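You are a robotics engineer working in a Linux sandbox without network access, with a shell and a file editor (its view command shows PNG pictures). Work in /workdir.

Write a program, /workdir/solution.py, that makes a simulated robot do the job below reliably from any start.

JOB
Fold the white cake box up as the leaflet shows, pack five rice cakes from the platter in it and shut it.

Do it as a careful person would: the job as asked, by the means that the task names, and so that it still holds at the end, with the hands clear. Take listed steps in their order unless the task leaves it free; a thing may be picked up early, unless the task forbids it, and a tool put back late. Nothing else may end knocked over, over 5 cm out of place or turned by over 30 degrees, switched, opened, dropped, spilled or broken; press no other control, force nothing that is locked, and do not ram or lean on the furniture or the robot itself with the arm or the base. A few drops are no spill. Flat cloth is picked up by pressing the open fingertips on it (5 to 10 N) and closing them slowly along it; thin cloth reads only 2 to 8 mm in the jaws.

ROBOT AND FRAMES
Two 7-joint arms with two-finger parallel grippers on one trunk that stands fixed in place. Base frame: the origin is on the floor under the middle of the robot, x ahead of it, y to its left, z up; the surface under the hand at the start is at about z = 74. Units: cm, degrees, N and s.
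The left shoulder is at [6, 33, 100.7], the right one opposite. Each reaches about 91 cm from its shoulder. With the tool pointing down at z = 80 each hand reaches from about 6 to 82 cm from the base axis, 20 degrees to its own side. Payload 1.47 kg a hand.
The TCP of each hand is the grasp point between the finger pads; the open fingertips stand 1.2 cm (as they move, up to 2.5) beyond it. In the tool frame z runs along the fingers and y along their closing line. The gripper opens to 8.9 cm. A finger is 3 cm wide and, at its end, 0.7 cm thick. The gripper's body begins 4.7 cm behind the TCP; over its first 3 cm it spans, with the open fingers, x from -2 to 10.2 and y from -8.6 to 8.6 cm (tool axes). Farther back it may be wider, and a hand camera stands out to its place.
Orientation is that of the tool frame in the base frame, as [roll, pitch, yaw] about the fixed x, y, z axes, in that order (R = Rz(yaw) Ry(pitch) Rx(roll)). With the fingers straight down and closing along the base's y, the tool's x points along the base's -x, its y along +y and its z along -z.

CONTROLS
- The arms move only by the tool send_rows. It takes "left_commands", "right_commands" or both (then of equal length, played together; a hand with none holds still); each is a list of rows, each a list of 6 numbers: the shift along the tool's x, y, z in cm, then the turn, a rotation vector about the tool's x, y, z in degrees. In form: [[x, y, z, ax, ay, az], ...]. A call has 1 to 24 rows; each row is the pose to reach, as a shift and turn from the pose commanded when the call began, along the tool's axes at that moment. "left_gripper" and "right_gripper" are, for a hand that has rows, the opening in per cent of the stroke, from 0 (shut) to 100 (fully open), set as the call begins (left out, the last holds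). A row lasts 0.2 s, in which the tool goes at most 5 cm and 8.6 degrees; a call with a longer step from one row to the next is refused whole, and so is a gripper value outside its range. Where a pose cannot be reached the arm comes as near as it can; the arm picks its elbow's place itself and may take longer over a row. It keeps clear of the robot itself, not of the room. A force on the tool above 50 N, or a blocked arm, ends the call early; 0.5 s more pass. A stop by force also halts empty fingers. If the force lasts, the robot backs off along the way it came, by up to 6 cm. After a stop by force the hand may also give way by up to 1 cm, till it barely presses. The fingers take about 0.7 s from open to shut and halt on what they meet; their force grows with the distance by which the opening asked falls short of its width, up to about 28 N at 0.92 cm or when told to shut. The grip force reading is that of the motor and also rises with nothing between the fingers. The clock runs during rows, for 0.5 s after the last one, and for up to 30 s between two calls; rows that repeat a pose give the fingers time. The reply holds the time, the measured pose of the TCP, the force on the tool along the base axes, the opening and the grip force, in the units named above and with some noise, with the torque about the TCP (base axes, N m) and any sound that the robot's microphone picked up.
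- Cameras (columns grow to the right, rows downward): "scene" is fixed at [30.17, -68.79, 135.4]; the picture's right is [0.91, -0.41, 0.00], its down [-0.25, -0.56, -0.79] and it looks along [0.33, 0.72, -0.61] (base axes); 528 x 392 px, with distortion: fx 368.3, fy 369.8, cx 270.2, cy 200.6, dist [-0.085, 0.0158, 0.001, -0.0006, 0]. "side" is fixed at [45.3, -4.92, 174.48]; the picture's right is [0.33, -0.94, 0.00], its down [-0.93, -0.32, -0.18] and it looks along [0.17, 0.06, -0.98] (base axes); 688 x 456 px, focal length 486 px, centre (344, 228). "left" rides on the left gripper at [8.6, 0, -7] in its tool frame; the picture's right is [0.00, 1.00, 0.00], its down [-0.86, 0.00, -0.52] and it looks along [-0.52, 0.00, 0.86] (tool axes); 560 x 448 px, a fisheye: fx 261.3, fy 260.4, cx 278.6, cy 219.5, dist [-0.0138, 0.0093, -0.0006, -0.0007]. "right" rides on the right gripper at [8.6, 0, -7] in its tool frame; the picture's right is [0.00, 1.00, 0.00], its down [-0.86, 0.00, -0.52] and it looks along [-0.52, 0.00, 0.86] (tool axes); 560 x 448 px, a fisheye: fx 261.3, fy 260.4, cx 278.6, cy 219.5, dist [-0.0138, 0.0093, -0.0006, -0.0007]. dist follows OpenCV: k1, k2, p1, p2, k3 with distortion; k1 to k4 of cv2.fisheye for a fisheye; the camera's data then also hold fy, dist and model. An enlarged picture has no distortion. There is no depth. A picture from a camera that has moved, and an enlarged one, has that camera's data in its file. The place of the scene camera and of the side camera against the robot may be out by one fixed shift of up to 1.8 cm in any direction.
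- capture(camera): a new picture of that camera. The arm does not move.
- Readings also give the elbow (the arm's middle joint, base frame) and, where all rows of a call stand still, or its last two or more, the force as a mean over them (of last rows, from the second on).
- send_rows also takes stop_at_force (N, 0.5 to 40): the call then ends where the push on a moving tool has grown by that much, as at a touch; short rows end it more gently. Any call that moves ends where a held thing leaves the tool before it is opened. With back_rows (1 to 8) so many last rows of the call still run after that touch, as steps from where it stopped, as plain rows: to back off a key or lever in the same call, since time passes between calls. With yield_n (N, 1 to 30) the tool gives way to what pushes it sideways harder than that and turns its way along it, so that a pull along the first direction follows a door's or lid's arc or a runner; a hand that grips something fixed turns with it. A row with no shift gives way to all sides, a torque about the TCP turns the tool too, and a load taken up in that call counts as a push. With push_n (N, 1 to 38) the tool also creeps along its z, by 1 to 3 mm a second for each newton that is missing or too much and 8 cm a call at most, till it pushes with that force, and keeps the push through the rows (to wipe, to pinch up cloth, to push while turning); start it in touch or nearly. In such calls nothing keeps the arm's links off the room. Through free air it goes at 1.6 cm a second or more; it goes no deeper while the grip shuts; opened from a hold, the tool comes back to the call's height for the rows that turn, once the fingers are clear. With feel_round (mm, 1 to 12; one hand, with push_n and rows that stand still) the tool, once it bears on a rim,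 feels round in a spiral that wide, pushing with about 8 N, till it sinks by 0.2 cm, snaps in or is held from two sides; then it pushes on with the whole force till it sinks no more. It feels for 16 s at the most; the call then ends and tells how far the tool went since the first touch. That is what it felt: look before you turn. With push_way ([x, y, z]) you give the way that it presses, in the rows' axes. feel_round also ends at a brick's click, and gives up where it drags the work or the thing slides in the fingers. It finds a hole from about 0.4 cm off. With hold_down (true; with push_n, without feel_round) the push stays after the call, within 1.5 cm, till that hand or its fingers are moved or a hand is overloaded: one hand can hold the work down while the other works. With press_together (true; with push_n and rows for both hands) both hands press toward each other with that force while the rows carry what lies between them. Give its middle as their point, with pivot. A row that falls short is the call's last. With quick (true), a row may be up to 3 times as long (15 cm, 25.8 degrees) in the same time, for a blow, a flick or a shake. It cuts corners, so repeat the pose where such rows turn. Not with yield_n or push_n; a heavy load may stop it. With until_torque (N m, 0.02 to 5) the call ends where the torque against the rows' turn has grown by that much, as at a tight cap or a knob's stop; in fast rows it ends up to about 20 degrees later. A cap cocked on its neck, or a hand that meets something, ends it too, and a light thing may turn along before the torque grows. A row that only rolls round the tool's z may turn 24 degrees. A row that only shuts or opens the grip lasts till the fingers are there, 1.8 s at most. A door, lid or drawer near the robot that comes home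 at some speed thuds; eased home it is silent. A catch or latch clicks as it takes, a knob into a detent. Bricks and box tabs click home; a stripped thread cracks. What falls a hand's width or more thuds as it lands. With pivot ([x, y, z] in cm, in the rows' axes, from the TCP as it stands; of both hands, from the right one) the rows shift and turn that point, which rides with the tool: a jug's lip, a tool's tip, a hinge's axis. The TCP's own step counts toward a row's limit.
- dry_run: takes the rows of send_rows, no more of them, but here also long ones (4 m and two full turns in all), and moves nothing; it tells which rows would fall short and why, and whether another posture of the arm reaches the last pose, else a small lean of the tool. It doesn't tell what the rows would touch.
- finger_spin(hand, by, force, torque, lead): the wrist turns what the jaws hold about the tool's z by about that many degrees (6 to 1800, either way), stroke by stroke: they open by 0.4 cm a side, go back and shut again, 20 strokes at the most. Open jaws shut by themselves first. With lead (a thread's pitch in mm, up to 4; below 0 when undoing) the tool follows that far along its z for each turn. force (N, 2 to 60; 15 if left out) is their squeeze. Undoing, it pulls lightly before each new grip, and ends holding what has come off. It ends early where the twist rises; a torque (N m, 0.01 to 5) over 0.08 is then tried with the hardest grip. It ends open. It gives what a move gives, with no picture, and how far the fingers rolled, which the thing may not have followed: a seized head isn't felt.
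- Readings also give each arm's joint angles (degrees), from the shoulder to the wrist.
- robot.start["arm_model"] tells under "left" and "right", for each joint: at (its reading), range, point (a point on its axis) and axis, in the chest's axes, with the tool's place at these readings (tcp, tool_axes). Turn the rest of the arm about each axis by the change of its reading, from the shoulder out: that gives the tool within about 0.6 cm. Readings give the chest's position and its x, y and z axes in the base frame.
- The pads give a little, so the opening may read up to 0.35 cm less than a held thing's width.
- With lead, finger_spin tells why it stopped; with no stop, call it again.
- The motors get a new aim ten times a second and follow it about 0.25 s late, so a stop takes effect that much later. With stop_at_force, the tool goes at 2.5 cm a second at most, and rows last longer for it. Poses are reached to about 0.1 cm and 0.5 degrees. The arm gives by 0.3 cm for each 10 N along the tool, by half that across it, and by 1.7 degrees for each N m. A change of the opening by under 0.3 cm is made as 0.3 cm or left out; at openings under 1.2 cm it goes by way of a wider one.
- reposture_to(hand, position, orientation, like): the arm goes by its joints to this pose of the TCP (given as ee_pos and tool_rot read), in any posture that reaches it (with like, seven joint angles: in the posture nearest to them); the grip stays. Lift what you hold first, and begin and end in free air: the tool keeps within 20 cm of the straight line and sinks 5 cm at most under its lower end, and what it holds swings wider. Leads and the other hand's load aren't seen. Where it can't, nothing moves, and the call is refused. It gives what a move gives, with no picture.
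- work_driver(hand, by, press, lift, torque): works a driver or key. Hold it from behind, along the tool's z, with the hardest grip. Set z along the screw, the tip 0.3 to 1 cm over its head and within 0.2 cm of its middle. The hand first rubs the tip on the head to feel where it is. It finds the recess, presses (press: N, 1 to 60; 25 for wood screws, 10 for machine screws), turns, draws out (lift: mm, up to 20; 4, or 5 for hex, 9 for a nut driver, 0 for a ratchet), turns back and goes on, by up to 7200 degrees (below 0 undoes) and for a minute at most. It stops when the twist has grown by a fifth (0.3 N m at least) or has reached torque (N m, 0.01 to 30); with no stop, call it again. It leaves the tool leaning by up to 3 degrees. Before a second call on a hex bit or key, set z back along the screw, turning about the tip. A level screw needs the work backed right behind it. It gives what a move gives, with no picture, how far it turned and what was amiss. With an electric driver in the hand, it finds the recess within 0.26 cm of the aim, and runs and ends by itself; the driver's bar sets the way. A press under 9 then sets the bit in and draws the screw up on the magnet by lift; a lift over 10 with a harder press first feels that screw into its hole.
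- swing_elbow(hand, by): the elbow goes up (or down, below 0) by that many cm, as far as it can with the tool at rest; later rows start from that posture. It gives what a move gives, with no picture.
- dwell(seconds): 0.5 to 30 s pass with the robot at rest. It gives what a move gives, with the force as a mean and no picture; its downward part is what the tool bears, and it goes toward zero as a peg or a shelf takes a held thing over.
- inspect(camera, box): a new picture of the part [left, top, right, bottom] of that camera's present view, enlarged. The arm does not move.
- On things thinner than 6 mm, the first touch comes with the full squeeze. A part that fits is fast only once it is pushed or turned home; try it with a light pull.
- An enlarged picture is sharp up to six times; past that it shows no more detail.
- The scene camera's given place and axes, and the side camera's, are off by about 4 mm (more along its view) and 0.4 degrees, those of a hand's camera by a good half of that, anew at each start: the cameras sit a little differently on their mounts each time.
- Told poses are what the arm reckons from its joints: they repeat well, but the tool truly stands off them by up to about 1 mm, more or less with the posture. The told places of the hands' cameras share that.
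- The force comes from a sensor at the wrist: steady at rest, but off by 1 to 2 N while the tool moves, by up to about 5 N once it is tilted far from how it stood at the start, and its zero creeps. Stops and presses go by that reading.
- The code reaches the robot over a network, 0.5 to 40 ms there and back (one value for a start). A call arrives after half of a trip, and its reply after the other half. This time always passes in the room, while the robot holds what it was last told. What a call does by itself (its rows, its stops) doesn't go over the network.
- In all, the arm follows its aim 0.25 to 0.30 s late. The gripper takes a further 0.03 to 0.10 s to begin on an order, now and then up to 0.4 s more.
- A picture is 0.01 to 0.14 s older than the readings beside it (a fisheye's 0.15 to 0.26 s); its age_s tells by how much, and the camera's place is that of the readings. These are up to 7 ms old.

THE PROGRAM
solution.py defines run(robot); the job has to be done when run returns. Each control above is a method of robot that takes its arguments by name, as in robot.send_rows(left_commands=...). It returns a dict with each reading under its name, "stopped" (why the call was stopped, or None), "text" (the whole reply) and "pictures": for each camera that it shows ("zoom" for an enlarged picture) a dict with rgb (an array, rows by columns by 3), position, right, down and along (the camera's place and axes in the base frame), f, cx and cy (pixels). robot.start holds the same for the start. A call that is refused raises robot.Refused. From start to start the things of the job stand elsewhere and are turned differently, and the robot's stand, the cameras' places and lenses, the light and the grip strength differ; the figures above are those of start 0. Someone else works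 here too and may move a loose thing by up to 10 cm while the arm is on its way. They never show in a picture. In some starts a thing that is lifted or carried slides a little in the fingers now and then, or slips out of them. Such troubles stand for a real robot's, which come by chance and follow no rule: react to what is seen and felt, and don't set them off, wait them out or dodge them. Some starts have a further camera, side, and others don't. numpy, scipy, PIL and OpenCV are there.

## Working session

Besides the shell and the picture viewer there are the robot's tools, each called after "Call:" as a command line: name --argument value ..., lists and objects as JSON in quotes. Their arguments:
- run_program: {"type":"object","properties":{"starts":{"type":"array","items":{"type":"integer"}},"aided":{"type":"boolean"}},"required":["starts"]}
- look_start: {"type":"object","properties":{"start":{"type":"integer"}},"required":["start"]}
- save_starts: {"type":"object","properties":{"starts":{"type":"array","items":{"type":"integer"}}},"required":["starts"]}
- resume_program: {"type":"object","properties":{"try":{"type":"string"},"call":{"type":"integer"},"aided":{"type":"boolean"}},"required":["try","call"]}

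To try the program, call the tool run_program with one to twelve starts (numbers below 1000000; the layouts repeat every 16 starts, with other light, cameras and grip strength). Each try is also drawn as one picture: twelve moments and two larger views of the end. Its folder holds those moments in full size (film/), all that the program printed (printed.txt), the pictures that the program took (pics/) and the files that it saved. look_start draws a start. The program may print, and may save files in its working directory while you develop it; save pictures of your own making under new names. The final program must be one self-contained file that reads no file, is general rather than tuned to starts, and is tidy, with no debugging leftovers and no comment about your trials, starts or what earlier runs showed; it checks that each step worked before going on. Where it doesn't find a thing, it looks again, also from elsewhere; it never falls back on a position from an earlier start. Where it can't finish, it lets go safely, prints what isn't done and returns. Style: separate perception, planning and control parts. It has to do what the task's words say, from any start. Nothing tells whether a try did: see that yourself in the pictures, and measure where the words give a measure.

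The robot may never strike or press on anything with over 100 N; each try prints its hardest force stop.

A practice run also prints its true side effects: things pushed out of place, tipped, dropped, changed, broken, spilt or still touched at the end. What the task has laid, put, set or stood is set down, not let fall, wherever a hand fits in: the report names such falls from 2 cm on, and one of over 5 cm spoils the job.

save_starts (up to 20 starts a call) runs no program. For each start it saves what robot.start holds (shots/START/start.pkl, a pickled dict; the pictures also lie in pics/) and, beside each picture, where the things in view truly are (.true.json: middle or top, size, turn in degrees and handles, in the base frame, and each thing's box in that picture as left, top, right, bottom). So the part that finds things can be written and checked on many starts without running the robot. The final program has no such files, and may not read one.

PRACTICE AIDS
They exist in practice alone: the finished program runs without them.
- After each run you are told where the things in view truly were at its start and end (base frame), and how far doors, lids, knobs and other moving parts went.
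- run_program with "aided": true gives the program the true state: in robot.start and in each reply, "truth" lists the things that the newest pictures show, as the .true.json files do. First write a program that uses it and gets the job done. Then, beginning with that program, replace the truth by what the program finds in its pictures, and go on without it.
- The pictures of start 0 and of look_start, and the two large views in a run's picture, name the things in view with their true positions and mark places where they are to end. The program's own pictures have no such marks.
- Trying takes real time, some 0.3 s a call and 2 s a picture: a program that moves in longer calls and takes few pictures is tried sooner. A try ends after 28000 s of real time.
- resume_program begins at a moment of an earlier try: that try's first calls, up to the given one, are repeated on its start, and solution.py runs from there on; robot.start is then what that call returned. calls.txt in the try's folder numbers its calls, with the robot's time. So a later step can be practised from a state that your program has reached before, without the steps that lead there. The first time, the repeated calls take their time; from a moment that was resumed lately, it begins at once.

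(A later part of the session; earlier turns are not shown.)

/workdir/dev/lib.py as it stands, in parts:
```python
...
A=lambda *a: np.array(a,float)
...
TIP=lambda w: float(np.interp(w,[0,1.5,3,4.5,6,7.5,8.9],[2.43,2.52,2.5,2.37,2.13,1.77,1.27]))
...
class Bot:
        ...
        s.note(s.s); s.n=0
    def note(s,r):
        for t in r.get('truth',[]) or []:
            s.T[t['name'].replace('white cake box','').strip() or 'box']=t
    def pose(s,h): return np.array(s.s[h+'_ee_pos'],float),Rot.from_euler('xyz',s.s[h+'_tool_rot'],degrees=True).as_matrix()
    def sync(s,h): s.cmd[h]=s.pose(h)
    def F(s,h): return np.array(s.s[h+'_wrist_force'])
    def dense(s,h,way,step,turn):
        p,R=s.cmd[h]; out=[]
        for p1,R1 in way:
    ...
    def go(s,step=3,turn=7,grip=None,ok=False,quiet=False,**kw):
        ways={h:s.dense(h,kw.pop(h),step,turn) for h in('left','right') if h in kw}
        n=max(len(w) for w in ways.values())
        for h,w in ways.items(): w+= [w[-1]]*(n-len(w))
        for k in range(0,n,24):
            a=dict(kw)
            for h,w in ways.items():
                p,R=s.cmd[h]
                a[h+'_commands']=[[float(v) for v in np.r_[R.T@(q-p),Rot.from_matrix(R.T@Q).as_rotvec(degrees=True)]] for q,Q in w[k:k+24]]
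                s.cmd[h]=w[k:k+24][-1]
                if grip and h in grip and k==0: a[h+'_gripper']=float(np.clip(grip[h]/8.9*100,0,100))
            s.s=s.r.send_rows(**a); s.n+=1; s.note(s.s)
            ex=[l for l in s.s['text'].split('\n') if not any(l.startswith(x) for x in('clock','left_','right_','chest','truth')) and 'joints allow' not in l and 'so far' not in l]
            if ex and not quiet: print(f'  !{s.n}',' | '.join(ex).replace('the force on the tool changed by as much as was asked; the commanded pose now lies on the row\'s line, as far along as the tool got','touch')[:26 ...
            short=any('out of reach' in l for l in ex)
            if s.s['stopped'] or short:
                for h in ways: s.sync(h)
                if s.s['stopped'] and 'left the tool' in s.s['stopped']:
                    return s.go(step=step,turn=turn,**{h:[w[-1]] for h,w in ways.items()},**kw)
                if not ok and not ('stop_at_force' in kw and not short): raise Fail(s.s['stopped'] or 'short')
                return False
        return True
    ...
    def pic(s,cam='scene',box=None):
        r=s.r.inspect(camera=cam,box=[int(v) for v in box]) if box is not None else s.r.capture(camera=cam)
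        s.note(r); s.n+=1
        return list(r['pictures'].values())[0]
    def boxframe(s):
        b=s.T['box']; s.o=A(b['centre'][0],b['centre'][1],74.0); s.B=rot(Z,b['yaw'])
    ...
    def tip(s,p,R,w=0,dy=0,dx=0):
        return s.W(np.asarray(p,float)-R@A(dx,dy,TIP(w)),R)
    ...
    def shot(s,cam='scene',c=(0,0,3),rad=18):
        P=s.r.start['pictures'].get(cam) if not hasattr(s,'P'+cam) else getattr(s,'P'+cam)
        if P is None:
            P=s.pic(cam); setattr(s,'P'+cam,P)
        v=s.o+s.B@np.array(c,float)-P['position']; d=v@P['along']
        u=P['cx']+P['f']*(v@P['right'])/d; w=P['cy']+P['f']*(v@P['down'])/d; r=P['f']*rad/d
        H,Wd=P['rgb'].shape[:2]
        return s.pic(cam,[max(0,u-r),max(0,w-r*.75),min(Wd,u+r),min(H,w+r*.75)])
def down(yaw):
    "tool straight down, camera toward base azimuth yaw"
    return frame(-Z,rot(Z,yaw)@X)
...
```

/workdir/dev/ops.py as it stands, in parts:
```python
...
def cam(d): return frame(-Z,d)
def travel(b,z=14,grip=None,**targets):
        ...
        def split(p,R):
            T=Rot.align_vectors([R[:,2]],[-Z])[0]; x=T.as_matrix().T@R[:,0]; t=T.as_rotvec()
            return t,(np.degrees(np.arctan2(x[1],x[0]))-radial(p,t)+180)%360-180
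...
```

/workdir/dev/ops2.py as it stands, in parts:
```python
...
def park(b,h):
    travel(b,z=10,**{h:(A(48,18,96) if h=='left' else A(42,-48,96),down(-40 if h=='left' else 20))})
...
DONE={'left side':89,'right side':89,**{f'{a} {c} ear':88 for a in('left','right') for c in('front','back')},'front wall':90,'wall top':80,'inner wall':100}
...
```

```bash
cd /workdir; cat dev/ops2.py; cat dev/e7.py dev/e11.py dev/e12.py dev/e13.py dev/e14.py
```

```text
def angles(b): return {**getattr(b,'A',{}),**{k:t['now'] for k,t in b.T.items() if 'now' in t}}
def walls(b,ang=None):
    ang=angles(b) if ang is None else ang
    P=np.vstack([rim(n,ang) for n in PANELS]); P=P[P[:,2]>.8]
    P=np.vstack([P,A(0,0,-50)])
    return np.c_[b.o+P@b.B.T,np.full(len(P),.15)]
def pick_holder(b,options,spot,leans=(0,14,27),say=True):
    "options: (hand, [(p,R,w)..], tag); returns the best option and holder pose"
    W=walls(b); best=None
    for h,keys,tag in options:
        S=[spheres(h,*k) for k in keys]; m0=min(ease(q) for _,q in S); S=np.vstack([s for s,_ in S]); o=OTHER[h]
        if best and m0<best[0]: continue
        xy=spot(tag) if callable(spot) else spot
        for deg in leans:
            for la in (range(0,360,45) if deg else [0]):
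                for ca in range(0,360,30):
                    pose=holdpose(b,xy,rot(Z,ca)@X,rot(Z,la)@X,deg)
                    H,q=spheres(o,*pose,0); m=min(m0,ease(q),4)-deg*.02-abs(q['roll'])*.002
                    if best and m<best[0]: continue
                    m=min(m,gap(H,W)*2+1-deg*.02,gap(H,S)-deg*.02)
                    if not best or m>best[0]: best=(m,h,tag,pose,(deg,la,ca))
    if say: print('plan %.1f'%best[0],best[1],best[2],best[4])
    return best[1:4]
def lift(b,h,Q,out,r,N=15,top=44,curl=None):
    "Q(d,z): pose with the pad d from the hinge and the tip z high"
    n=b.B@out; b.go(step=.5,**{h:[Q(r+.7,.5)]}); F0=b.F(h); z=-.1
    for k in range(5):
        b.go(step=.3,**{h:[Q(r+.7,z)]}); fz=(b.F(h)-F0)[2]
        if fz>2: break
        z-=.1
    if 0: print('  seat z %.2f F %.1f err %.2f'%(z,fz,(b.pose(h)[0]-Q(r+.7,0)[0])[2]))
    d=r-1.2; f0=F0@n
    for k in range(3):
        b.go(step=.4,**{h:[Q(d,z)]}); f=b.F(h)@n-f0
        if f>N-2: break
        if k<2: d-=min(.8,(N-f)/10)
    give=(b.pose(h)[0]-Q(d,z)[0])@n+.012*f; shift=d+give-r
    print('  push %.1f N give %.2f shift %.2f'%(f,give,shift),(b.B.T@(A(*b.T['box']['centre'])-b.o)).round(1)[:2])
    way=[Q(d,.2)]
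    for a in np.linspace(3,top,14):
        c,s=cs(a)
        if curl:
            e,t=curl(a); way.append(Q(e[0]+(d-r)*(.35+.65*cs(t)[0]),e[1]+.1-.3*cs(t)[1]))
        else: way.append(Q(r*c+d-r,r*s+.1))
    b.go(step=.45,**{h:way}); b.o=b.o+n*shift*.7
def side(b,s,top=114,then=None):
    nm=SIDE[s]+' side'; out=X*s; opts=[]
    for h in OTHER:
        for e in(1,-1):
            for y in (0,):
                P=padpose(b,out,Y*e,6,4.5); hinge=A(s*8.65,y,0)
                keys=[(*P(hinge+out*d+Z*z),6) for d,z in((5.8,0),(3.6,0),(3,3),(0,3))]
                if then is None or then(h,e): opts.append((h,keys,(e,y)))
    h,(e,y),hp=pick_holder(b,opts,lambda t:(-s*5,t[1])); o=OTHER[h]
    P=padpose(b,out,Y*e,6,4.5); hinge=A(s*8.65,y,0); Q=lambda d,z:P(hinge+out*d+Z*z)
    travel(b,grip={h:6,o:0},**{h:Q(5.8,1),o:hp}); press(b,o)
    b.pic(h); b.boxframe(); lift(b,h,Q,out,4.8); b.pic(h)
    b.go(step=.8,**{h:[Q(5.4,3),Q(5.4,.2)]}); show(b,h,'rest',nm)
    if angles(b)[nm]<7: raise Fail('lift')
    b.go(step=.45,**{h:[Q(3.7,.2),Q(3.4,.8),Q(2.9,1.6),Q(2.2,2.2),Q(1.2,2.3),Q(.15,1.8)]})
    R=cam(Y*e); g=b.tip(hinge+Z*1.9,R,0)
    b.go(step=.8,grip={h:0},**{h:[g]*2+[g]})
    retreat(b,o)
    return h,e
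def park(b,h):
    travel(b,z=10,**{h:(A(48,18,96) if h=='left' else A(42,-48,96),down(-40 if h=='left' else 20))})
def overbend(b,h,s,top):
    nm=SIDE[s]+' side'; g=b.cmd[h]; c=A(s*8.65,0,.15)
    b.go(turn=4,**{h:[about(b,g,c,-Y*s,a) for a in np.linspace(0,top-90,13)[1:]]}); wait(b,9); b.pic(h); show(b,h,'over')
    b.go(turn=6,**{h:[about(b,g,c,-Y*s,a) for a in np.linspace(top-90,-9,11)[1:]]})
    b.go(grip={h:3},**{h:[b.cmd[h]]*2}); b.pic(h); show(b,h,'rest')
def ear_keys(b,s,e,c,w=4.2):
    R=cam(Y*c); L=5.95 if e<0 else 5.45
    K=lambda u,v,w=w:b.tip(A(s*(u-w/2),e*v,2),R,w)
    return K,[K(16,12.3),K(10.1,12.3),K(10.1,8),K(8.85,6.5),K(8.85,8.3-L*.8)]
def ears(b,e,alpha=148):
    opts=[]
    for h in OTHER:
        for c in(1,-1): opts.append((h,[(*k,4.2) for s in(1,-1) for k in ear_keys(b,s,e,c)[1]],c))
    h,c,hp=pick_holder(b,opts,(0,-e*5.5),leans=(0,14,27)); o=OTHER[h]
    travel(b,z=10,grip={h:4.2,o:0},**{h:b.tip(A(0,e*13,8),cam(Y*c)),o:hp}); press(b,o,20)
    for s in(1,-1):
        nm=SIDE[s]+(' back' if e>0 else ' front')+' ear'; L=5.95 if e<0 else 5.45
        b.pic(h); b.boxframe(); K,keys=ear_keys(b,s,e,c)
        travel(b,z=10,grip={h:4.2},**{h:keys[0]})
        b.go(step=.9,**{h:keys[1:]}); w=.45+L*cs(alpha)[1]
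        b.go(grip={h:w},**{h:[K(8.85,8.3-L*.8,w)]*2}); wait(b,9); b.pic(h); show(b,h,'over',nm,SIDE[s]+' side')
        p,R=b.cmd[h]; b.go(step=1,**{h:[(p+Z*5,R)]}); b.pic(h); show(b,h,'rest',nm,SIDE[s]+' side')
def slide(b,h,xy,yaw):
    p,R=b.cmd[h]; lp,lR=b.B.T@(p-b.o),b.B.T@R
    y0=np.degrees(np.arctan2(b.B[1,0],b.B[0,0])); dy=(yaw-y0+180)%360-180; way=[]; o1=A(*xy,74)
    for f in np.linspace(0,1,int(max(abs(dy)/4,np.linalg.norm(o1-b.o)/2))+2)[1:]:
        B=rot(Z,y0+dy*f); way.append((b.o+(o1-b.o)*f+B@lp,B@lR))
    b.go(**{h:way}); b.o,b.B=o1,rot(Z,yaw)

TRAY={'left side':81,'right side':81,**{f'{a} {c} ear':88 for a in('left','right') for c in('front','back')}}
FR=('front wall','wall top','inner wall')
def front(b):
    out=-Y; hinge=A(0,-8.15,0); opts=[]
    def inner(c,d,z,tilt,w):
        R=lean(cam(X*c),out,tilt); return b.tip(hinge+out*d+Z*z,R,w,dy=-np.sign(R[:,1]@out)*w/2)
    for h in OTHER:
        for c in(1,-1):
            P=padpose(b,out,X*c,6,4.5)
            opts.append((h,[(*P(hinge+out*d+Z*z),6) for d,z in((11,0),(0,8),(-3.5,5.5))]+[(*inner(c,-3.9,5.6,30,4.7),4.7),(*inner(c,-1,1.5,0,1),1)],c))
    h,c,hp=pick_holder(b,opts,(0,5.5),leans=(14,27)); o=OTHER[h]
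    P=padpose(b,out,X*c,6,4.5); Q=lambda d,z:P(hinge+out*d+Z*z)
    travel(b,grip={h:6,o:0},**{h:Q(11.2,1),o:hp}); press(b,o)
    b.pic(h); b.boxframe(); lift(b,h,Q,out,10.15,N=11,top=36,curl=lambda a:(4.82*A(*cs(a))+.66*A(*cs(a*1.66))+4.67*A(*cs(a*2.25)),a*2.25)); b.pic(h); show(b,h,'lifted',*FR)
    P=padpose(b,out,X*c,6,14)
    b.go(step=1,**{h:[Q(8,8),Q(11,6),Q(11,.4)]}); show(b,h,'rest',*FR)
    b.go(step=.8,**{h:[Q(*k) for k in((9.4,.4),(8.8,2),(7.6,4),(5.8,5.8),(3.8,6.9))]}); b.pic(h); show(b,h,'up',*FR)
    b.go(step=.6,**{h:[Q(*k) for k in((1.5,7.4),(-1,7.2),(-3.2,6.2))]}); wait(b,6); b.pic(h); show(b,h,'over',*FR,'left side','right side')
    if angles(b)['front wall']<60: raise Fail('front')
    b.go(step=1.2,**{h:[Q(-1,7.2),Q(1.5,7.4),Q(4,7.4)]}); show(b,h,'rest',*FR)
    b.go(grip={h:4.7},**{h:[Q(11,7.4),inner(c,6.5,6.8,30,4.7)]}); b.pic(h); show(b,h,'rest',*FR)
    b.go(step=.7,**{h:[inner(c,d,z,30,4.7) for d,z in((3.8,7),(1.5,7.5),(-1,7.3),(-3.2,6.3))]}); show(b,h,'again',*FR)
    for a,tilt in((0,30),(20,22),(40,12),(55,5),(68,0),(79,0),(90,0)):
        g=cs((90+a)/2); ca,sa=cs(a); d=-.66*g[1]-3.4*ca-.15*sa; z=4.97+.66*g[0]-3.4*sa+.15*ca; w=(.15-d)/cs(tilt)[0]
        b.go(step=.4,turn=3,grip={h:w},**{h:[inner(c,d,z,tilt,w)]}); b.pic(h); show(b,h,'a=%d w=%.2f'%(a,b.s[h+'_gripper_width']),*FR,'left side','right side')
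        if a in(0,40,90): b.shot(c=(0,-7,3),rad=13)
    b.go(grip={h:3},**{h:[b.cmd[h]]*2}); p,R=b.cmd[h]; b.go(**{h:[(p+Z*8,R)]}); b.pic(h); show(b,h,'end')
DONE={'left side':89,'right side':89,**{f'{a} {c} ear':88 for a in('left','right') for c in('front','back')},'front wall':90,'wall top':80,'inner wall':100}
def crease(b,nm,hinge,out,r,spot,top,N=15):
    opts=[]; ax=np.cross(out,Z); k=r/4.8
    for h in OTHER:
        for e in(1,-1):
            P=padpose(b,out,ax*e,6,4.5); g=b.tip(hinge+Z*1.3,cam(ax*e))
            if ease(posture(h,*about(b,g,hinge,ax,top-90)))>.5: opts.append((h,[(*P(hinge+out*d+Z*z),6) for d,z in((r+1,0),(r-1.2,0),(r*.6,3),(0,3))],e))
    h,e,hp=pick_holder(b,opts,spot); o=OTHER[h]
    P=padpose(b,out,ax*e,6,4.5); Q=lambda d,z:P(hinge+out*d+Z*z)
    travel(b,grip={h:6,o:0},**{h:Q(r+1,1),o:hp}); press(b,o)
    b.pic(h); b.boxframe(); lift(b,h,Q,out,r,N=N); b.pic(h)
    b.go(step=.8,**{h:[Q(r+.6,3*k),Q(r+.6,.2)]}); show(b,h,'rest',nm)
    if angles(b)[nm]<7: raise Fail('lift')
    b.go(step=.45,**{h:[Q(d*k,z*k) for d,z in((3.7,.2),(3.4,.8),(2.9,1.6),(2.2,2.2),(1.2,2.3),(.15,1.8))]})
    g=b.tip(hinge+Z*1.5,cam(ax*e),0); b.go(step=.8,grip={h:0},**{h:[g]*3})
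    retreat(b,o); park(b,o); c=hinge+Z*.15
    b.go(turn=4,**{h:[about(b,g,c,ax,a) for a in np.linspace(0,top-90,13)[1:]]}); wait(b,9); b.pic(h); show(b,h,'over',nm)
    b.go(turn=6,**{h:[about(b,g,c,ax,a) for a in np.linspace(top-90,top*.6-92,11)[1:]]})
    b.go(grip={h:3},**{h:[b.cmd[h]]*2}); b.pic(h); show(b,h,'rest',nm); b.A[nm]=angles(b)[nm]; b.boxframe()

def retreat(b,h):
    p,R=b.cmd[h]; b.go(**{h:[(p+Z*1.5,R),(p+Z*2-R[:,2]*7,R)]}); b.sync(h)
def run(robot):
    b=Bot(robot); b.boxframe()
    def ok(h,e):
        r0=posture(h,*b.tip(A(8.65,0,1),cam(Y*e)))['roll']; r1=posture(h,A(37.35,-12,78),rot(Z,180)@cam(Y*e))['roll']
        return abs(r1-r0-((180-b.T['box']['yaw']+180)%360-180))<90
    h,e=side(b,1,then=ok); park(b,OTHER[h])
    slide(b,h,(46,-12),180); b.pic(h); show(b,h,'slid')
    overbend(b,h,1,138)
    b.boxframe()
    h,e=side(b,-1); park(b,OTHER[h]); overbend(b,h,-1,138)
    b.boxframe(); ears(b,-1); ears(b,1)
    park(b,'right'); park(b,'left'); b.pic('left'); b.pic('scene'); print(b.n,b.ang())
def run(robot):
    b=Bot(robot); b.A=dict(TRAY); b.pic('scene'); b.boxframe()
    front(b); park(b,'right'); b.shot(c=(0,-3,3),rad=15); print(b.n,b.ang())
def run(robot):
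    b=Bot(robot); b.A=dict(TRAY); b.pic('scene'); b.boxframe(); h='left'
    def st(t):
        b.pic(h); b.rep(h,t); print('    ',b.ang(*FR,'left front ear','right front ear'))
    st('start'); g=b.tip(A(0,-7.82,1.3),cam(-X),0)
    b.go(grip={h:0},**{h:[b.cmd[h]]*4}); st('shut')
    b.go(step=.2,**{h:[(b.cmd[h][0]+Z*.3,b.cmd[h][1])]}); st('up')
    b.go(step=.2,**{h:[(b.cmd[h][0]+Z*.3,b.cmd[h][1])]}); st('up')
    b.go(grip={h:3},**{h:[b.cmd[h]]*2}); b.go(step=.4,**{h:[b.tip(A(0,-6.85,.9),cam(-X),3)]}); st('low')
    b.go(grip={h:0},step=.5,**{h:[b.tip(A(0,-7.82,.9),cam(-X),1)]*4}); st('shut')
    b.go(grip={h:3},**{h:[b.cmd[h]]*2}); st('open')
def run(robot):
    b=Bot(robot); b.A=dict(DONE); b.pic('scene'); b.boxframe(); h='left'
    b.go(**{'right':[(b.cmd['right'][0]+Z*12,b.cmd['right'][1])]}); b.sync('right'); park(b,'right')
    b.go(grip={h:0},**{h:[b.cmd[h]]*2}); slide(b,h,(46,-2),180); b.go(grip={h:3},**{h:[b.cmd[h]]*2}); b.pic(h); b.boxframe()
    for s in(1,-1): crease(b,SIDE[s]+' lid wing',A(s*8.25,22,0),X*s,3.9,(-s*4.5,22),135)
    crease(b,'lid flap',A(0,28.25,0),Y,3.9,(0,16.5),135)
    park(b,'right'); b.shot(c=(0,10,3),rad=25); print(b.n,b.ang())
LD=('back wall','lid','lid flap','left lid wing','right lid wing')
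def run(robot):
    b=Bot(robot); b.A=dict(DONE,**{'lid flap':79,'left lid wing':79,'right lid wing':79}); b.pic('scene'); b.boxframe(); h,o='right','left'
    R=lean(cam(Y),Y,25); Q=lambda d,z:b.tip(A(0,28.25+d,z),R,dx=-1.6)
    travel(b,grip={h:0,o:0},right=Q(2,2.2),left=holdpose(b,(0,15.5),-Y,-Y,20)); press(b,o,20)
    b.go(step=.6,right=[Q(3*cs(a)[0]+.15*cs(a)[1],.15+3*cs(a)[1]-.15*cs(a)[0]+(.5 if a>140 else 0)) for a in range(90,176,12)]); wait(b,9); b.pic(h); show(b,h,'flap',*LD)
    b.go(right=[Q(-1,3),Q(1,6)]); show(b,h,'rest',*LD); retreat(b,o); b.boxframe()
    g=b.tip(A(0,28.1,1.5),cam(-X)); f=b.tip(A(0,-7.82,2.2),cam(-X))
    travel(b,grip={h:3,o:3},right=g,left=f); b.go(grip={h:0,o:0},right=[g]*3,left=[f]*3)
    c=A(0,8.15,.15); e=A(0,28.25,.15)
    up=lambda a:about(b,about(b,g,e,X,-a*.4),c,X,a)
    b.go(step=1.2,right=[up(a) for a in range(5,51,5)]); wait(b,6); b.pic(h); show(b,h,'lifted',*LD)
    b.go(step=1.2,right=[up(a) for a in range(45,24,-5)]); b.go(grip={h:3},right=[b.cmd[h]]*2); retreat(b,h); b.pic(h); show(b,h,'rest',*LD)
    R=lean(cam(Y),Y,45); P=lambda y,z:b.tip(A(0,y,z),R,dx=-1.6)
    travel(b,z=20,grip={h:0},right=P(31,4.5))
    b.go(step=1.5,right=[P(8.15+18*cs(a)[0],18*cs(a)[1]) for a in range(14,91,8)]); b.pic(h); show(b,h,'up',*LD)
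    L=lambda a,r=13.2:P(8.15+r*cs(a)[0]+.15*cs(a)[1],4.97+r*cs(a)[1]-.15*cs(a)[0])
    for a in(110,130,145):
        b.go(step=1.5,right=[L(a-10),L(a)]); b.pic(h); show(b,h,a,*LD)
        if a==110:
            b.go(grip={o:3},left=[f]*2); retreat(b,o); travel(b,z=10,grip={o:0},left=b.tip(A(0,-8.5,2.5),lean(cam(-Y),-Y,40),dx=-1.6))
    b.shot(c=(0,0,6),rad=16)
    for a in(155,163,170,175,179,181):
        b.go(step=.7,right=[L(a)]); b.pic(h); show(b,h,a,*LD)
    wait(b,12); b.go(right=[L(140)]); b.pic(h); show(b,h,'free',*LD); retreat(b,o); park(b,h); b.shot(c=(0,0,6),rad=16); print(b.n,b.ang())
```

View /workdir/pics/leaf.png

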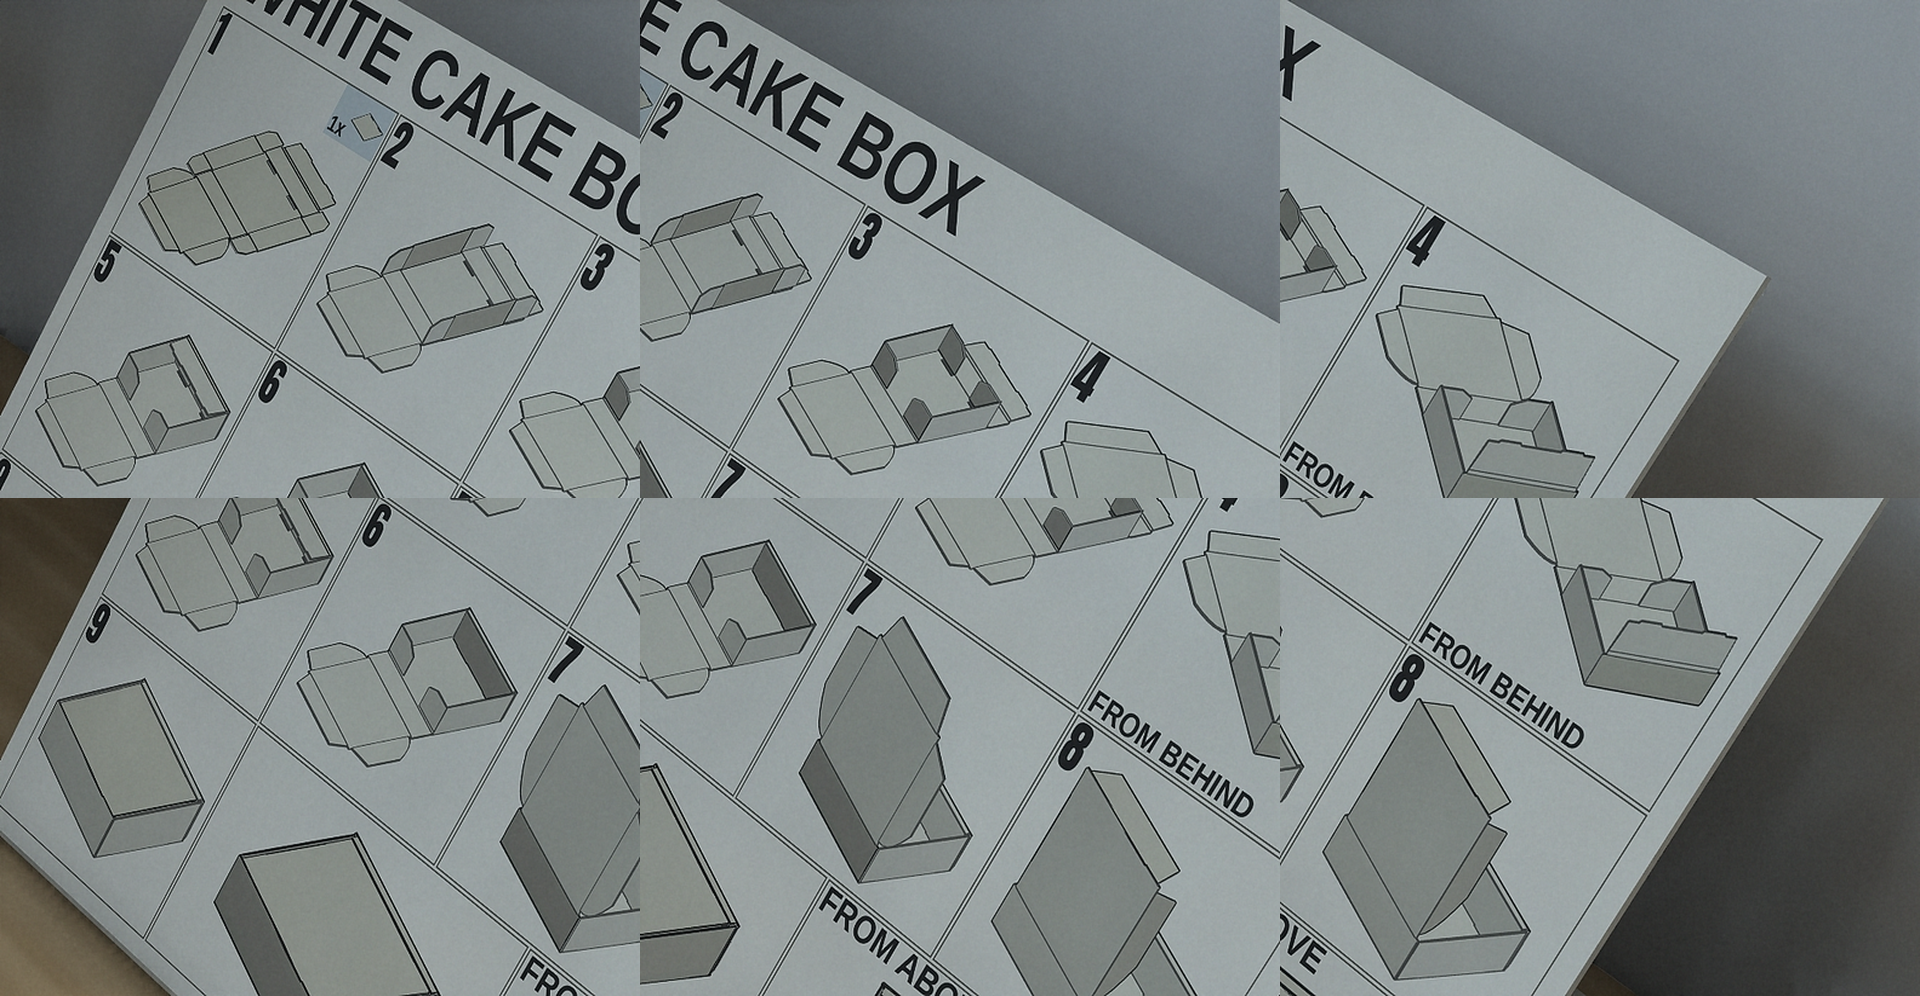

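```bash
cd /workdir; ls runs | tail -8; ls runs/037*; cat runs/037*/printed.txt | cut -c1-220; grep -il click runs/*/printed.txt; grep -i click runs/03[3-6]*/printed.txt | cut -c1-200
```

```text
030_start7
031_start7
032_start7
033_start7
034_start7
035_start7
036_start7
037_start7
calls.txt
film
film.png
pics
printed.txt
solution.py
[8] flap [ 5.   2.3 14.8] lid flap=156 lid=0 right lid wing=79 left lid wing=79 back wall=-0 box [47.0, -3.3, 74.2] -180.0 tilt 0
[9] rest [-0.1  0.   0.3] lid flap=94 lid=0 right lid wing=79 left lid wing=79 back wall=-0 box [47.0, -3.3, 74.2] -180.0 tilt 0
  !14 heard: click, click
[17] lifted [0.  1.3 0.6] lid flap=67 lid=13 right lid wing=79 left lid wing=79 back wall=-0 box [46.9, -3.3, 74.2] -180.0 tilt 0
[21] rest [-0.3  0.1  0.2] lid flap=81 lid=-1 right lid wing=79 left lid wing=79 back wall=-0 box [46.9, -3.3, 74.2] 180.0 tilt 0
[24] up [-0.2  1.   0. ] lid flap=81 lid=10 right lid wing=79 left lid wing=79 back wall=-0 box [46.9, -3.3, 74.3] 180.0 tilt 1
[26] 110 [-0.3  1.4  0.5] lid flap=81 lid=18 right lid wing=79 left lid wing=79 back wall=-0 box [46.8, -3.3, 74.3] 180.0 tilt 1
[31] 130 [-0.1  0.9  0.9] lid flap=81 lid=9 right lid wing=79 left lid wing=79 back wall=-0 box [46.3, 3.1, 75.1] 175.0 tilt 7
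[33] 145 [-0.1  1.4  2.1] lid flap=81 lid=26 right lid wing=79 left lid wing=79 back wall=90 box [46.2, 3.2, 74.9] 174.0 tilt 5
[37] 155 [0.5 1.4 1.3] lid flap=81 lid=41 right lid wing=79 left lid wing=79 back wall=90 box [46.1, 3.8, 74.4] 173.0 tilt 2
[39] 163 [ 6.9 11.  24.3] lid flap=81 lid=42 right lid wing=79 left lid wing=78 back wall=91 box [46.5, 4.3, 74.1] 172.0 tilt 0
  !40 stopped in row 3 (right hand): the force on the tool passed its limit at 57 N (the readings are from after the stop); the commanded pose is now the measured one
Traceback (most recent call last):
  File "solution.py", line 373, in run
    b.go(step=.7,right=[L(a)]); b.pic(h); show(b,h,a,*LD)
    ~~~~^^^^^^^^^^^^^^^^^^^^^^
  File "solution.py", line 52, in go
    if not ok and not ('stop_at_force' in kw and not short): raise Fail(s.s['stopped'] or 'short')
                                                             ^^^^^^^^^^^^^^^^^^^^^^^^^^^^^^^^^^^^^
<run_path>.Fail: stopped in row 3 (right hand): the force on the tool passed its limit at 57 N (the readings are from after the stop); the commanded pose is now the measured one
runs/037_start7/printed.txt
```

```bash
cd /workdir; cat runs/036*/printed.txt | cut -c1-200; python3 -c "
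import json
t=json.load(open('shots/7/pics/000_right.true.json'))
for x in t['things']: print(json.dumps(x)[:420])
"
```

```text
plan 0.5 right 1 (27, 270, 210)
  push 14.2 N give 0.97 shift -0.54 [-0.5  0.1]
[19] rest [-0.4 -0.2  0.1] right lid wing=16 box [46.8, -2.3, 74.2] 180.0 tilt 0
[28] over [-0.6  0.2  0.8] right lid wing=134 box [46.6, -2.3, 74.2] -180.0 tilt 0
[31] rest [-0.3 -0.2  0.4] right lid wing=79 box [46.4, -2.3, 74.1] -180.0 tilt 0
plan 3.2 right 1 (27, 0, 0)
  push 15.1 N give 1.00 shift -0.20 [0.2 0.2]
[44] rest [-0.3  0.   0.6] left lid wing=22 box [46.2, -2.8, 74.2] -180.0 tilt 0
[54] over [-0.1 -0.2  7.1] left lid wing=136 box [46.9, -2.9, 74.2] -180.0 tilt 0
[57] rest [-0.5  0.1  0.4] left lid wing=79 box [46.5, -2.8, 74.2] -180.0 tilt 0
plan 3.0 right -1 (27, 270, 270)
  push 19.6 N give 1.29 shift 0.09 [-0.1  0. ]
[70] rest [-0.2  0.1  0.5] lid flap=23 box [46.8, -3.1, 74.2] -180.0 tilt 0
[78] over [-1.   0.2  3.9] lid flap=135 box [46.9, -3.2, 74.2] 180.0 tilt 0
[81] rest [-0.3 -0.1  0.3] lid flap=79 box [46.8, -3.2, 74.1] -180.0 tilt 0
85 inner wall=99 front wall=90 wall top=80 right front ear=90 left front ear=90 right back ear=87 left back ear=87 right side=89 left side=89 right lid wing=79 lid flap=79 left lid wing=79 box [46.8, 
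{"name": "white cake box", "centre": [56.7, -8.0, 74.1], "size": [17.3, 16.3, 0.3], "yaw": -169.0, "tilt": 0, "foot_top_z": [74.0, 74.3], "box": [227, 182, 330, 272]}
{"name": "rice cake", "centre": [51.6, 15.8, 76.1], "size": [4.4, 4.4, 2.2], "yaw": -143.0, "tilt": 0, "foot_top_z": [75.0, 77.1], "box": [401, 204, 422, 226]}
{"name": "white cake box inside", "top": [56.7, -8.1, 74.3], "size": [14.6, 12.6], "yaw": -169.0}
{"name": "rice cake", "centre": [47.1, 22.6, 76.1], "size": [4.4, 4.4, 2.2], "yaw": 150.0, "tilt": 0, "foot_top_z": [75.0, 77.1], "box": [435, 183, 457, 206]}
{"name": "rice cake", "centre": [52.2, 28.9, 76.1], "size": [4.4, 4.4, 2.2], "yaw": 83.0, "tilt": 0, "foot_top_z": [75.0, 77.1], "box": [453, 207, 471, 228]}
{"name": "rice cake", "centre": [59.8, 26.1, 76.1], "size": [4.4, 4.4, 2.2], "yaw": 16.0, "tilt": 0, "foot_top_z": [75.0, 77.1], "box": [431, 238, 450, 258]}
{"name": "rice cake", "centre": [59.4, 18.0, 76.1], "size": [4.4, 4.4, 2.2], "yaw": -76.0, "tilt": 0, "foot_top_z": [75.0, 77.1], "box": [401, 238, 420, 258]}
{"name": "platter", "centre": [54.0, 22.3, 74.5], "size": [23.0, 23.0, 1.0], "yaw": -164.0, "tilt": 0, "foot_top_z": [74.0, 75.0], "box": [379, 162, 474, 268]}
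{"name": "white cake box right side", "centre": [45.8, -10.0, 74.1], "moves": "turns", "axis": [-0.18, 0.98, 0.0], "pivot": [48.2, -9.6, 74.1], "now": -0.0, "shut_open": [90.0, 0.0], "box": [221, 156, 320, 199]}
{"name": "white cake box right front ear", "centre": [43.8, 0.6, 74.1], "handles": [[43.8, 2.9, 74.1]], "moves": "turns", "axis": [0.98, 0.18, 0.0], "pivot": [44.3, -2.3, 74.1], "now": -0.0, "shut_open": [90.0, 0.0], "box": [315, 152, 354, 182]}
{"name": "white cake box inner wall", "centre": [53.7, 7.8, 74.1], "handles": [[53.4, 9.3, 74.1]], "moves": "turns", "axis": [0.98, 0.18, 0.0], "pivot": [54.2, 5.4, 74.1], "now": -0.0, "shut_open": [90.0, 0.0], "box": [353, 176, 380, 256]}
{"name": "white cake box right back ear", "centre": [47.8, -20.3, 74.1], "handles": [[48.6, -22.3, 74.1]], "moves": "turns", "axis": [-0.98, -0.18, 0.0], "pivot": [47.2, -17.7, 74.1], "now": 0.0, "shut_open": [90.0, 0.0], "box": [193, 174, 229, 202]}
{"name": "white cake box wall top", "centre": [54.2, 5.1, 74.1], "moves": "turns", "axis": [0.98, 0.18, 0.0], "pivot": [54.3, 4.8, 74.1], "now": -0.0, "shut_open": [90.0, 0.0], "box": [349, 179, 355, 256]}
{"name": "white cake box front wall", "centre": [54.7, 2.4, 74.1], "moves": "turns", "axis": [0.98, 0.18, 0.0], "pivot": [55.2, 0.1, 74.1], "now": -0.0, "shut_open": [90.0, 0.0], "box": [321, 177, 353, 262]}
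{"name": "white cake box back wall", "centre": [58.6, -18.4, 74.1], "moves": "turns", "axis": [-0.98, -0.18, 0.0], "pivot": [58.2, -16.0, 74.1], "now": -0.0, "shut_open": [90.0, 0.0], "box": [201, 199, 250, 276]}
{"name": "white cake box right lid wing", "centre": [50.7, -30.4, 74.1], "handles": [[49.6, -31.7, 74.1]], "moves": "turns", "axis": [-0.18, 0.98, 0.0], "pivot": [52.4, -29.8, 74.1], "now": 0.0, "shut_open": [90.0, 0.0], "box": [135, 191, 199, 218]}
```

```bash
cd /workdir; tail -45 runs/037*/calls.txt | cut -c1-200 | head -20; grep -il "heard" runs/*/* 2>/dev/null; cat runs/034*/printed.txt runs/035*/printed.txt | cut -c1-200 | head -40
```

```text
237 475.8 s capture
238 476.9 s send_rows
239 478.9 s send_rows
240 478.9 s capture
241 478.9 s inspect
242 479.0 s capture
243 483.6 s send_rows
244 489.1 s send_rows
245 490.1 s send_rows
246 491.7 s send_rows
247 495.6 s send_rows
248 505.2 s dwell
249 505.2 s capture
250 506.3 s send_rows
251 508.4 s send_rows
252 509.6 s send_rows
253 513.8 s send_rows
254 519.3 s send_rows
255 520.8 s send_rows
256 525.4 s send_rows
runs/037_start7/printed.txt
plan 2.0 left -1 (27, 135, 120)
  push 13.5 N give 1.44 shift -0.84 [-0.7  0.1]
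[22] rest [-0.7 -0.1  0. ] right lid wing=20 box [46.8, -1.5, 74.2] -180.0 tilt 0
  !28 left hand out of reach, approached as far as the arm can: row 9 (row 9: the arm is stretched; short by 0.5 cm and 6.0 degrees)
Traceback (most recent call last):
  File "solution.py", line 351, in run
    for s in(1,-1): crease(b,SIDE[s]+' lid wing',A(s*8.25,22,0),X*s,3.9,(-s*4.5,22),135)
                    ~~~~~~^^^^^^^^^^^^^^^^^^^^^^^^^^^^^^^^^^^^^^^^^^^^^^^^^^^^^^^^^^^^^^
  File "solution.py", line 344, in crease
    b.go(turn=4,**{h:[about(b,g,c,ax,a) for a in np.linspace(0,top-90,13)[1:]]}); wait(b,9); b.pic(h); show(b,h,'over',nm)
    ~~~~^^^^^^^^^^^^^^^^^^^^^^^^^^^^^^^^^^^^^^^^^^^^^^^^^^^^^^^^^^^^^^^^^^^^^^^^
  File "solution.py", line 52, in go
    if not ok and not ('stop_at_force' in kw and not short): raise Fail(s.s['stopped'] or 'short')
                                                             ^^^^^^^^^^^^^^^^^^^^^^^^^^^^^^^^^^^^^
<run_path>.Fail: short
plan 0.5 right 1 (27, 270, 210)
  push 13.7 N give 0.93 shift -0.58 [-0.5  0.2]
[22] rest [-0.3 -0.3  0.1] right lid wing=17 box [46.8, -2.1, 74.2] -180.0 tilt 0
[31] over [-0.8  0.4  1. ] right lid wing=134 box [46.5, -2.1, 74.2] 180.0 tilt 0
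[34] rest [-0.3 -0.2  0.2] right lid wing=79 box [46.6, -2.1, 74.1] 180.0 tilt 0
plan 3.2 right 1 (27, 0, 0)
  push 14.0 N give 1.06 shift -0.14 [0.1 0.2]
[48] rest [-0.4  0.1  0.5] left lid wing=16 box [46.6, -2.6, 74.2] 180.0 tilt 0
  !52 left hand out of reach, approached as far as the arm can: row 2 (row 2: the arm would meet the other arm; short by 2.0 cm and 0.0 degrees)
Traceback (most recent call last):
  File "solution.py", line 351, in run
    for s in(1,-1): crease(b,SIDE[s]+' lid wing',A(s*8.25,22,0),X*s,3.9,(-s*4.5,22),135)
                    ~~~~~~^^^^^^^^^^^^^^^^^^^^^^^^^^^^^^^^^^^^^^^^^^^^^^^^^^^^^^^^^^^^^^
  File "solution.py", line 343, in crease
    b.go(**{o:[(b.cmd[o][0]+Z*12,b.cmd[o][1])]}); b.sync(o); park(b,o); c=hinge+Z*.15
                                                             ~~~~^^^^^
  File "solution.py", line 271, in park
```

View /workdir/runs/037_start7/film.png

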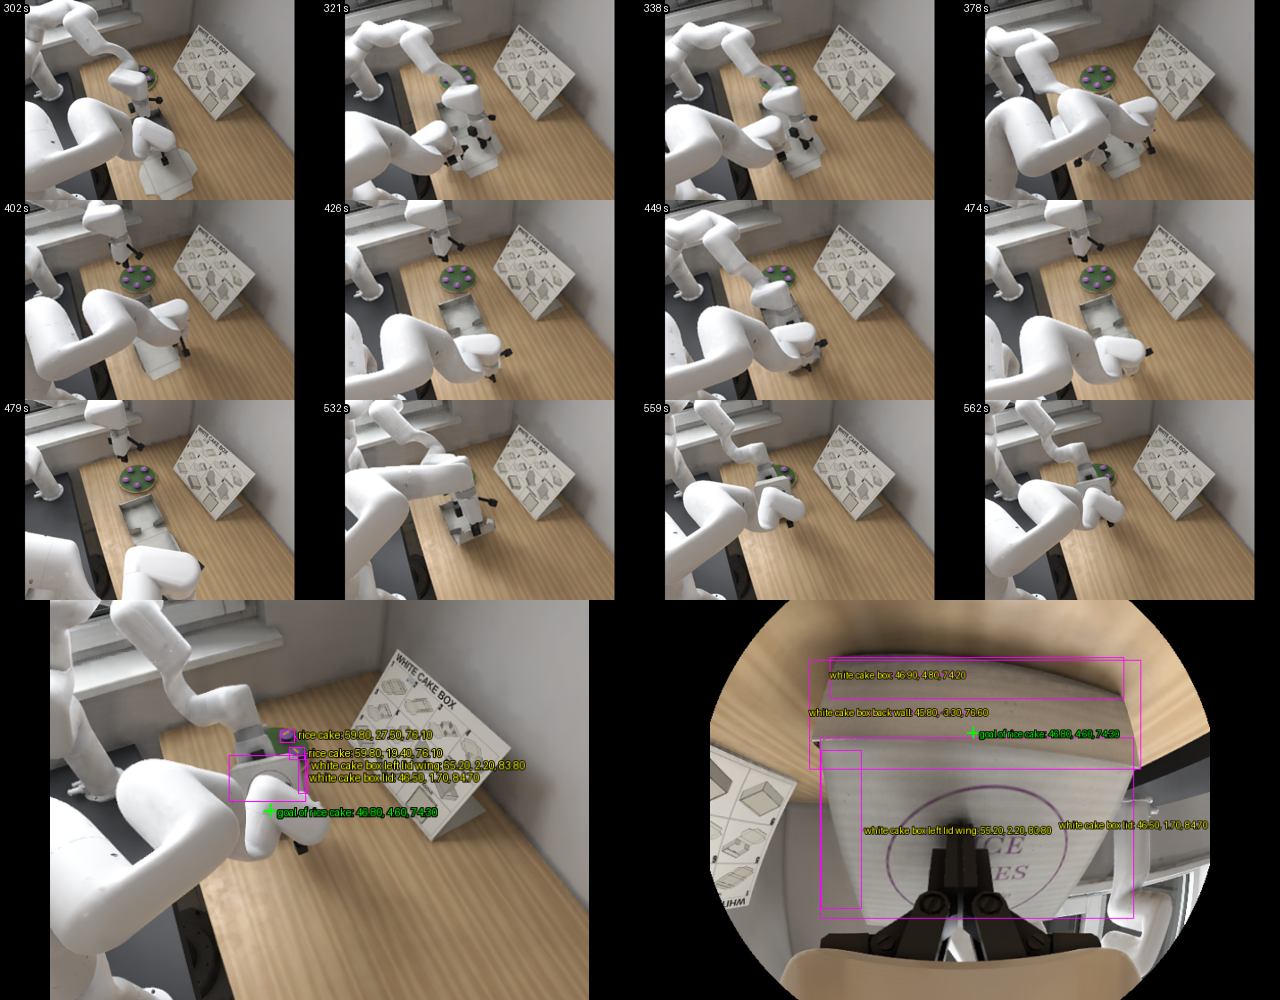

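```bash
cd /workdir; python3 - <<'E'
import re
s=open('dev/lib.py').read()
s=s.replace("""    def note(s,r):
        for t in r.get('truth',[]) or []:
""","""    def note(s,r):
        for l in r.get('text','').split('\\n'):
            if 'heard' in l: print('  >>',getattr(s,'n',0),l)
        c=[t for t in r.get('truth',[]) or [] if t['name']=='rice cake']
        if c: s.cakes=c
        for t in r.get('truth',[]) or []:
""").replace("'chest','truth')","'chest','truth','heard')")
open('dev/lib.py','w').write(s)
E
cat > dev/e15.py <<'E'
def run(robot):
    b=Bot(robot); b.A=dict(DONE,**{'lid flap':79,'left lid wing':79,'right lid wing':79}); b.pic('scene'); b.boxframe(); h='left'
    b.pic(h); cakes=[A(*c['centre']) for c in b.cakes]; pl=A(*b.T['platter']['centre']); print(cakes,pl)
    spots=[(-4.6,3),(4.6,3),(-4.6,-3),(4.6,-3),(0,0)]
    for i,(c,sp) in enumerate(zip(cakes,spots)):
        r=c-pl; az=np.degrees(np.arctan2(r[1],r[0]))+90; az=(az+120)%180-120; R=down(az)
        at=lambda z:(A(c[0],c[1],z+TIP(4.4)),R)
        travel(b,z=10,grip={h:6.5},left=at(80)); b.go(step=1,left=[at(75.35)])
        for w in ((5,4.6,4.3),(4.7,4.35),(4.7,4.2),(4.7,4.1),(4.7,4.0))[i]:
            b.go(grip={h:w},left=[b.cmd[h]]*4); print(i,'ask',w,b.s['left_gripper_width'],b.s['left_grasp_force'])
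        b.go(step=1,left=[at(82)]); b.pic(h); print('  up',b.s['left_gripper_width'],b.s['left_grasp_force'],b.F(h),[(k['centre'],k['size']) for k in b.cakes if k['centre'][2]>77])
        P=lambda z:b.tip(A(*sp,z),cam(-X),4.4)
        travel(b,z=10,left=P(6)); b.go(step=.8,left=[P(.7)]); b.go(grip={h:5.4},left=[b.cmd[h]]*3); b.go(left=[P(7)])
    park(b,h); b.shot(c=(0,0,3),rad=15); print([k['centre'] for k in b.cakes],b.n)
E
dev/mk dev/arm.py dev/box.py dev/ops.py dev/ops2.py dev/e15.py
```

```text
(no output)
```

Call:
resume_program --try "036_start7" --call 241 --aided true

```text
start 7: the program ran to its end; ended at 576 s after 61 calls; force stops 0; side effects: cake was dropped, not set down; rice cake was let fall 5 cm into its place; picture: runs/038_start7/film.png
truly, at the start (base frame, cm): white cake box middle [56.7, -8.0, 74.1], turned -169.0 degrees; rice cake middle [51.6, 15.8, 76.1], turned -143.0 degrees; white cake box inside top [56.7, -8.1, 74.3], turned -169.0 degrees; rice cake middle [47.1, 22.6, 76.1], turned 150.0 degrees; rice cake middle [52.2, 28.9, 76.1], turned 83.0 degrees; rice cake middle [59.8, 26.1, 76.1], turned 16.0 degrees; rice cake middle [59.4, 18.0, 76.1], turned -76.0 degrees; platter middle [54.0, 22.3, 74.5], turned -164.0 degrees; white cake box right side middle [45.8, -10.0, 74.1], turned to -0.0 degrees (shut 90.0, open 0.0); white cake box right front ear middle [43.8, 0.6, 74.1], turned to -0.0 degrees (shut 90.0, open 0.0); white cake box inner wall middle [53.7, 7.8, 74.1], turned to -0.0 degrees (shut 90.0, open 0.0); white cake box right back ear middle [47.8, -20.3, 74.1], turned to 0.0 degrees (shut 90.0, open 0.0); white cake box wall top middle [54.2, 5.1, 74.1], turned to -0.0 degrees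 (shut 90.0, open 0.0); white cake box front wall middle [54.7, 2.4, 74.1], turned to -0.0 degrees (shut 90.0, open 0.0); white cake box back wall middle [58.6, -18.4, 74.1], turned to -0.0 degrees (shut 90.0, open 0.0); white cake box right lid wing middle [50.7, -30.4, 74.1], turned to 0.0 degrees (shut 90.0, open 0.0)
truly, at the end (base frame, cm): white cake box middle [46.8, -3.2, 74.1], turned -180.0 degrees; rice cake middle [51.7, 15.8, 76.1], turned -142.0 degrees; white cake box inside top [46.8, -3.3, 74.3], turned -180.0 degrees; rice cake middle [51.5, -0.1, 75.4], turned 68.0 degrees; rice cake middle [42.3, -0.2, 75.4], turned 73.0 degrees; rice cake middle [46.7, -3.1, 75.4], turned -128.0 degrees; rice cake middle [46.9, 22.6, 76.1], turned 151.0 degrees; white cake box wall top middle [46.8, 4.7, 79.0], turned to 79.6 degrees (shut 90.0, open 0.0); platter middle [54.0, 22.3, 74.5], turned -164.0 degrees; white cake box front wall middle [46.8, 5.0, 76.6], turned to 89.5 degrees (shut 90.0, open 0.0); white cake box inner wall middle [46.8, 4.3, 76.7], turned to 99.4 degrees (shut 90.0, open 0.0); white cake box left front ear middle [52.6, 4.7, 76.6], turned to 89.6 degrees (shut 90.0, open 0.0); white cake box right front ear middle [41.0, 4.7, 76.6], turned to 89.6 degrees (shut 90.0, open 0.0); white cake box lid flap middle [46.8, -31.8, 76.1], turned to 78.9 degrees (shut 90.0, open 0.0); white cake box left side middle [55.5, -3.2, 76.6], turned to 88.7 degrees (shut 90.0, open 0.0); white cake box right side middle [38.1, -3.2, 76.6], turned to 88.7 degrees (shut 90.0, open 0.0)
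truly, parts that move: white cake box right side turns from 90 (shut) to 0 (open) degrees: -0 at the start, -0 to 88.7 on the way, 88.7 at the end; white cake box right front ear turns from 90 (shut) to 0 (open) degrees: -0 at the start, -0 to 89.6 on the way, 89.6 at the end; white cake box inner wall turns from 90 (shut) to 0 (open) degrees: -0 at the start, -0 to 99.4 on the way, 99.4 at the end; white cake box right back ear turns from 90 (shut) to 0 (open) degrees: 0 at the start, 0 to 87.3 on the way, 87.3 at the end; white cake box wall top turns from 90 (shut) to 0 (open) degrees: -0 at the start, -0 to 79.6 on the way, 79.6 at the end; white cake box front wall turns from 90 (shut) to 0 (open) degrees: -0 at the start, -0 to 89.5 on the way, 89.5 at the end; white cake box back wall turns from 90 (shut) to 0 (open) degrees: -0 at the start, -0 to -0 on the way, -0 at the end; white cake box right lid wing turns from 90 (shut) to 0 (open) degrees: 0 at the start, 0 to 78.7 on the way, 78.7 at the end
[array([51.6, 15.8, 76.1]), array([47.1, 22.6, 76.1]), array([52.2, 28.9, 76.1]), array([59.8, 26.1, 76.1]), array([59.4, 18. , 76.1])] [54.  22.3 74.5]
0 ask 5 5.04 0.0
0 ask 4.6 4.64 0.1
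0 ask 4.3 4.32 0.0
  up 4.32 0.1 [0.2 0.1 0.1] []
1 ask 4.7 4.72 0.3
1 ask 4.35 4.32 0.0
  up 4.32 0.0 [ 0.   0.1 -0.1] []
2 ask 4.7 4.72 0.0
2 ask 4.2 4.24 0.3
  up 4.24 0.1 [ 0.5  0.1 -0.2] [([52.2, 28.9, 82.7], [4.4, 4.4, 2.2])]
3 ask 4.7 4.72 0.2
3 ask 4.1 4.04 1.2
  up 4.04 1.5 [-0.1  0.5 -0.2] [([59.7, 25.9, 82.7], [4.4, 4.4, 2.2])]
4 ask 4.7 4.72 0.1
4 ask 4.0 4.0 1.8
  up 4.0 1.0 [ 0.   0.3 -0.1] [([59.2, 18.1, 82.7], [4.4, 4.4, 2.2])]
[[51.7, 15.8, 76.1], [51.5, -0.1, 75.4], [42.3, -0.2, 75.4], [46.7, -3.1, 75.4], [46.9, 22.6, 76.1]] 61
```

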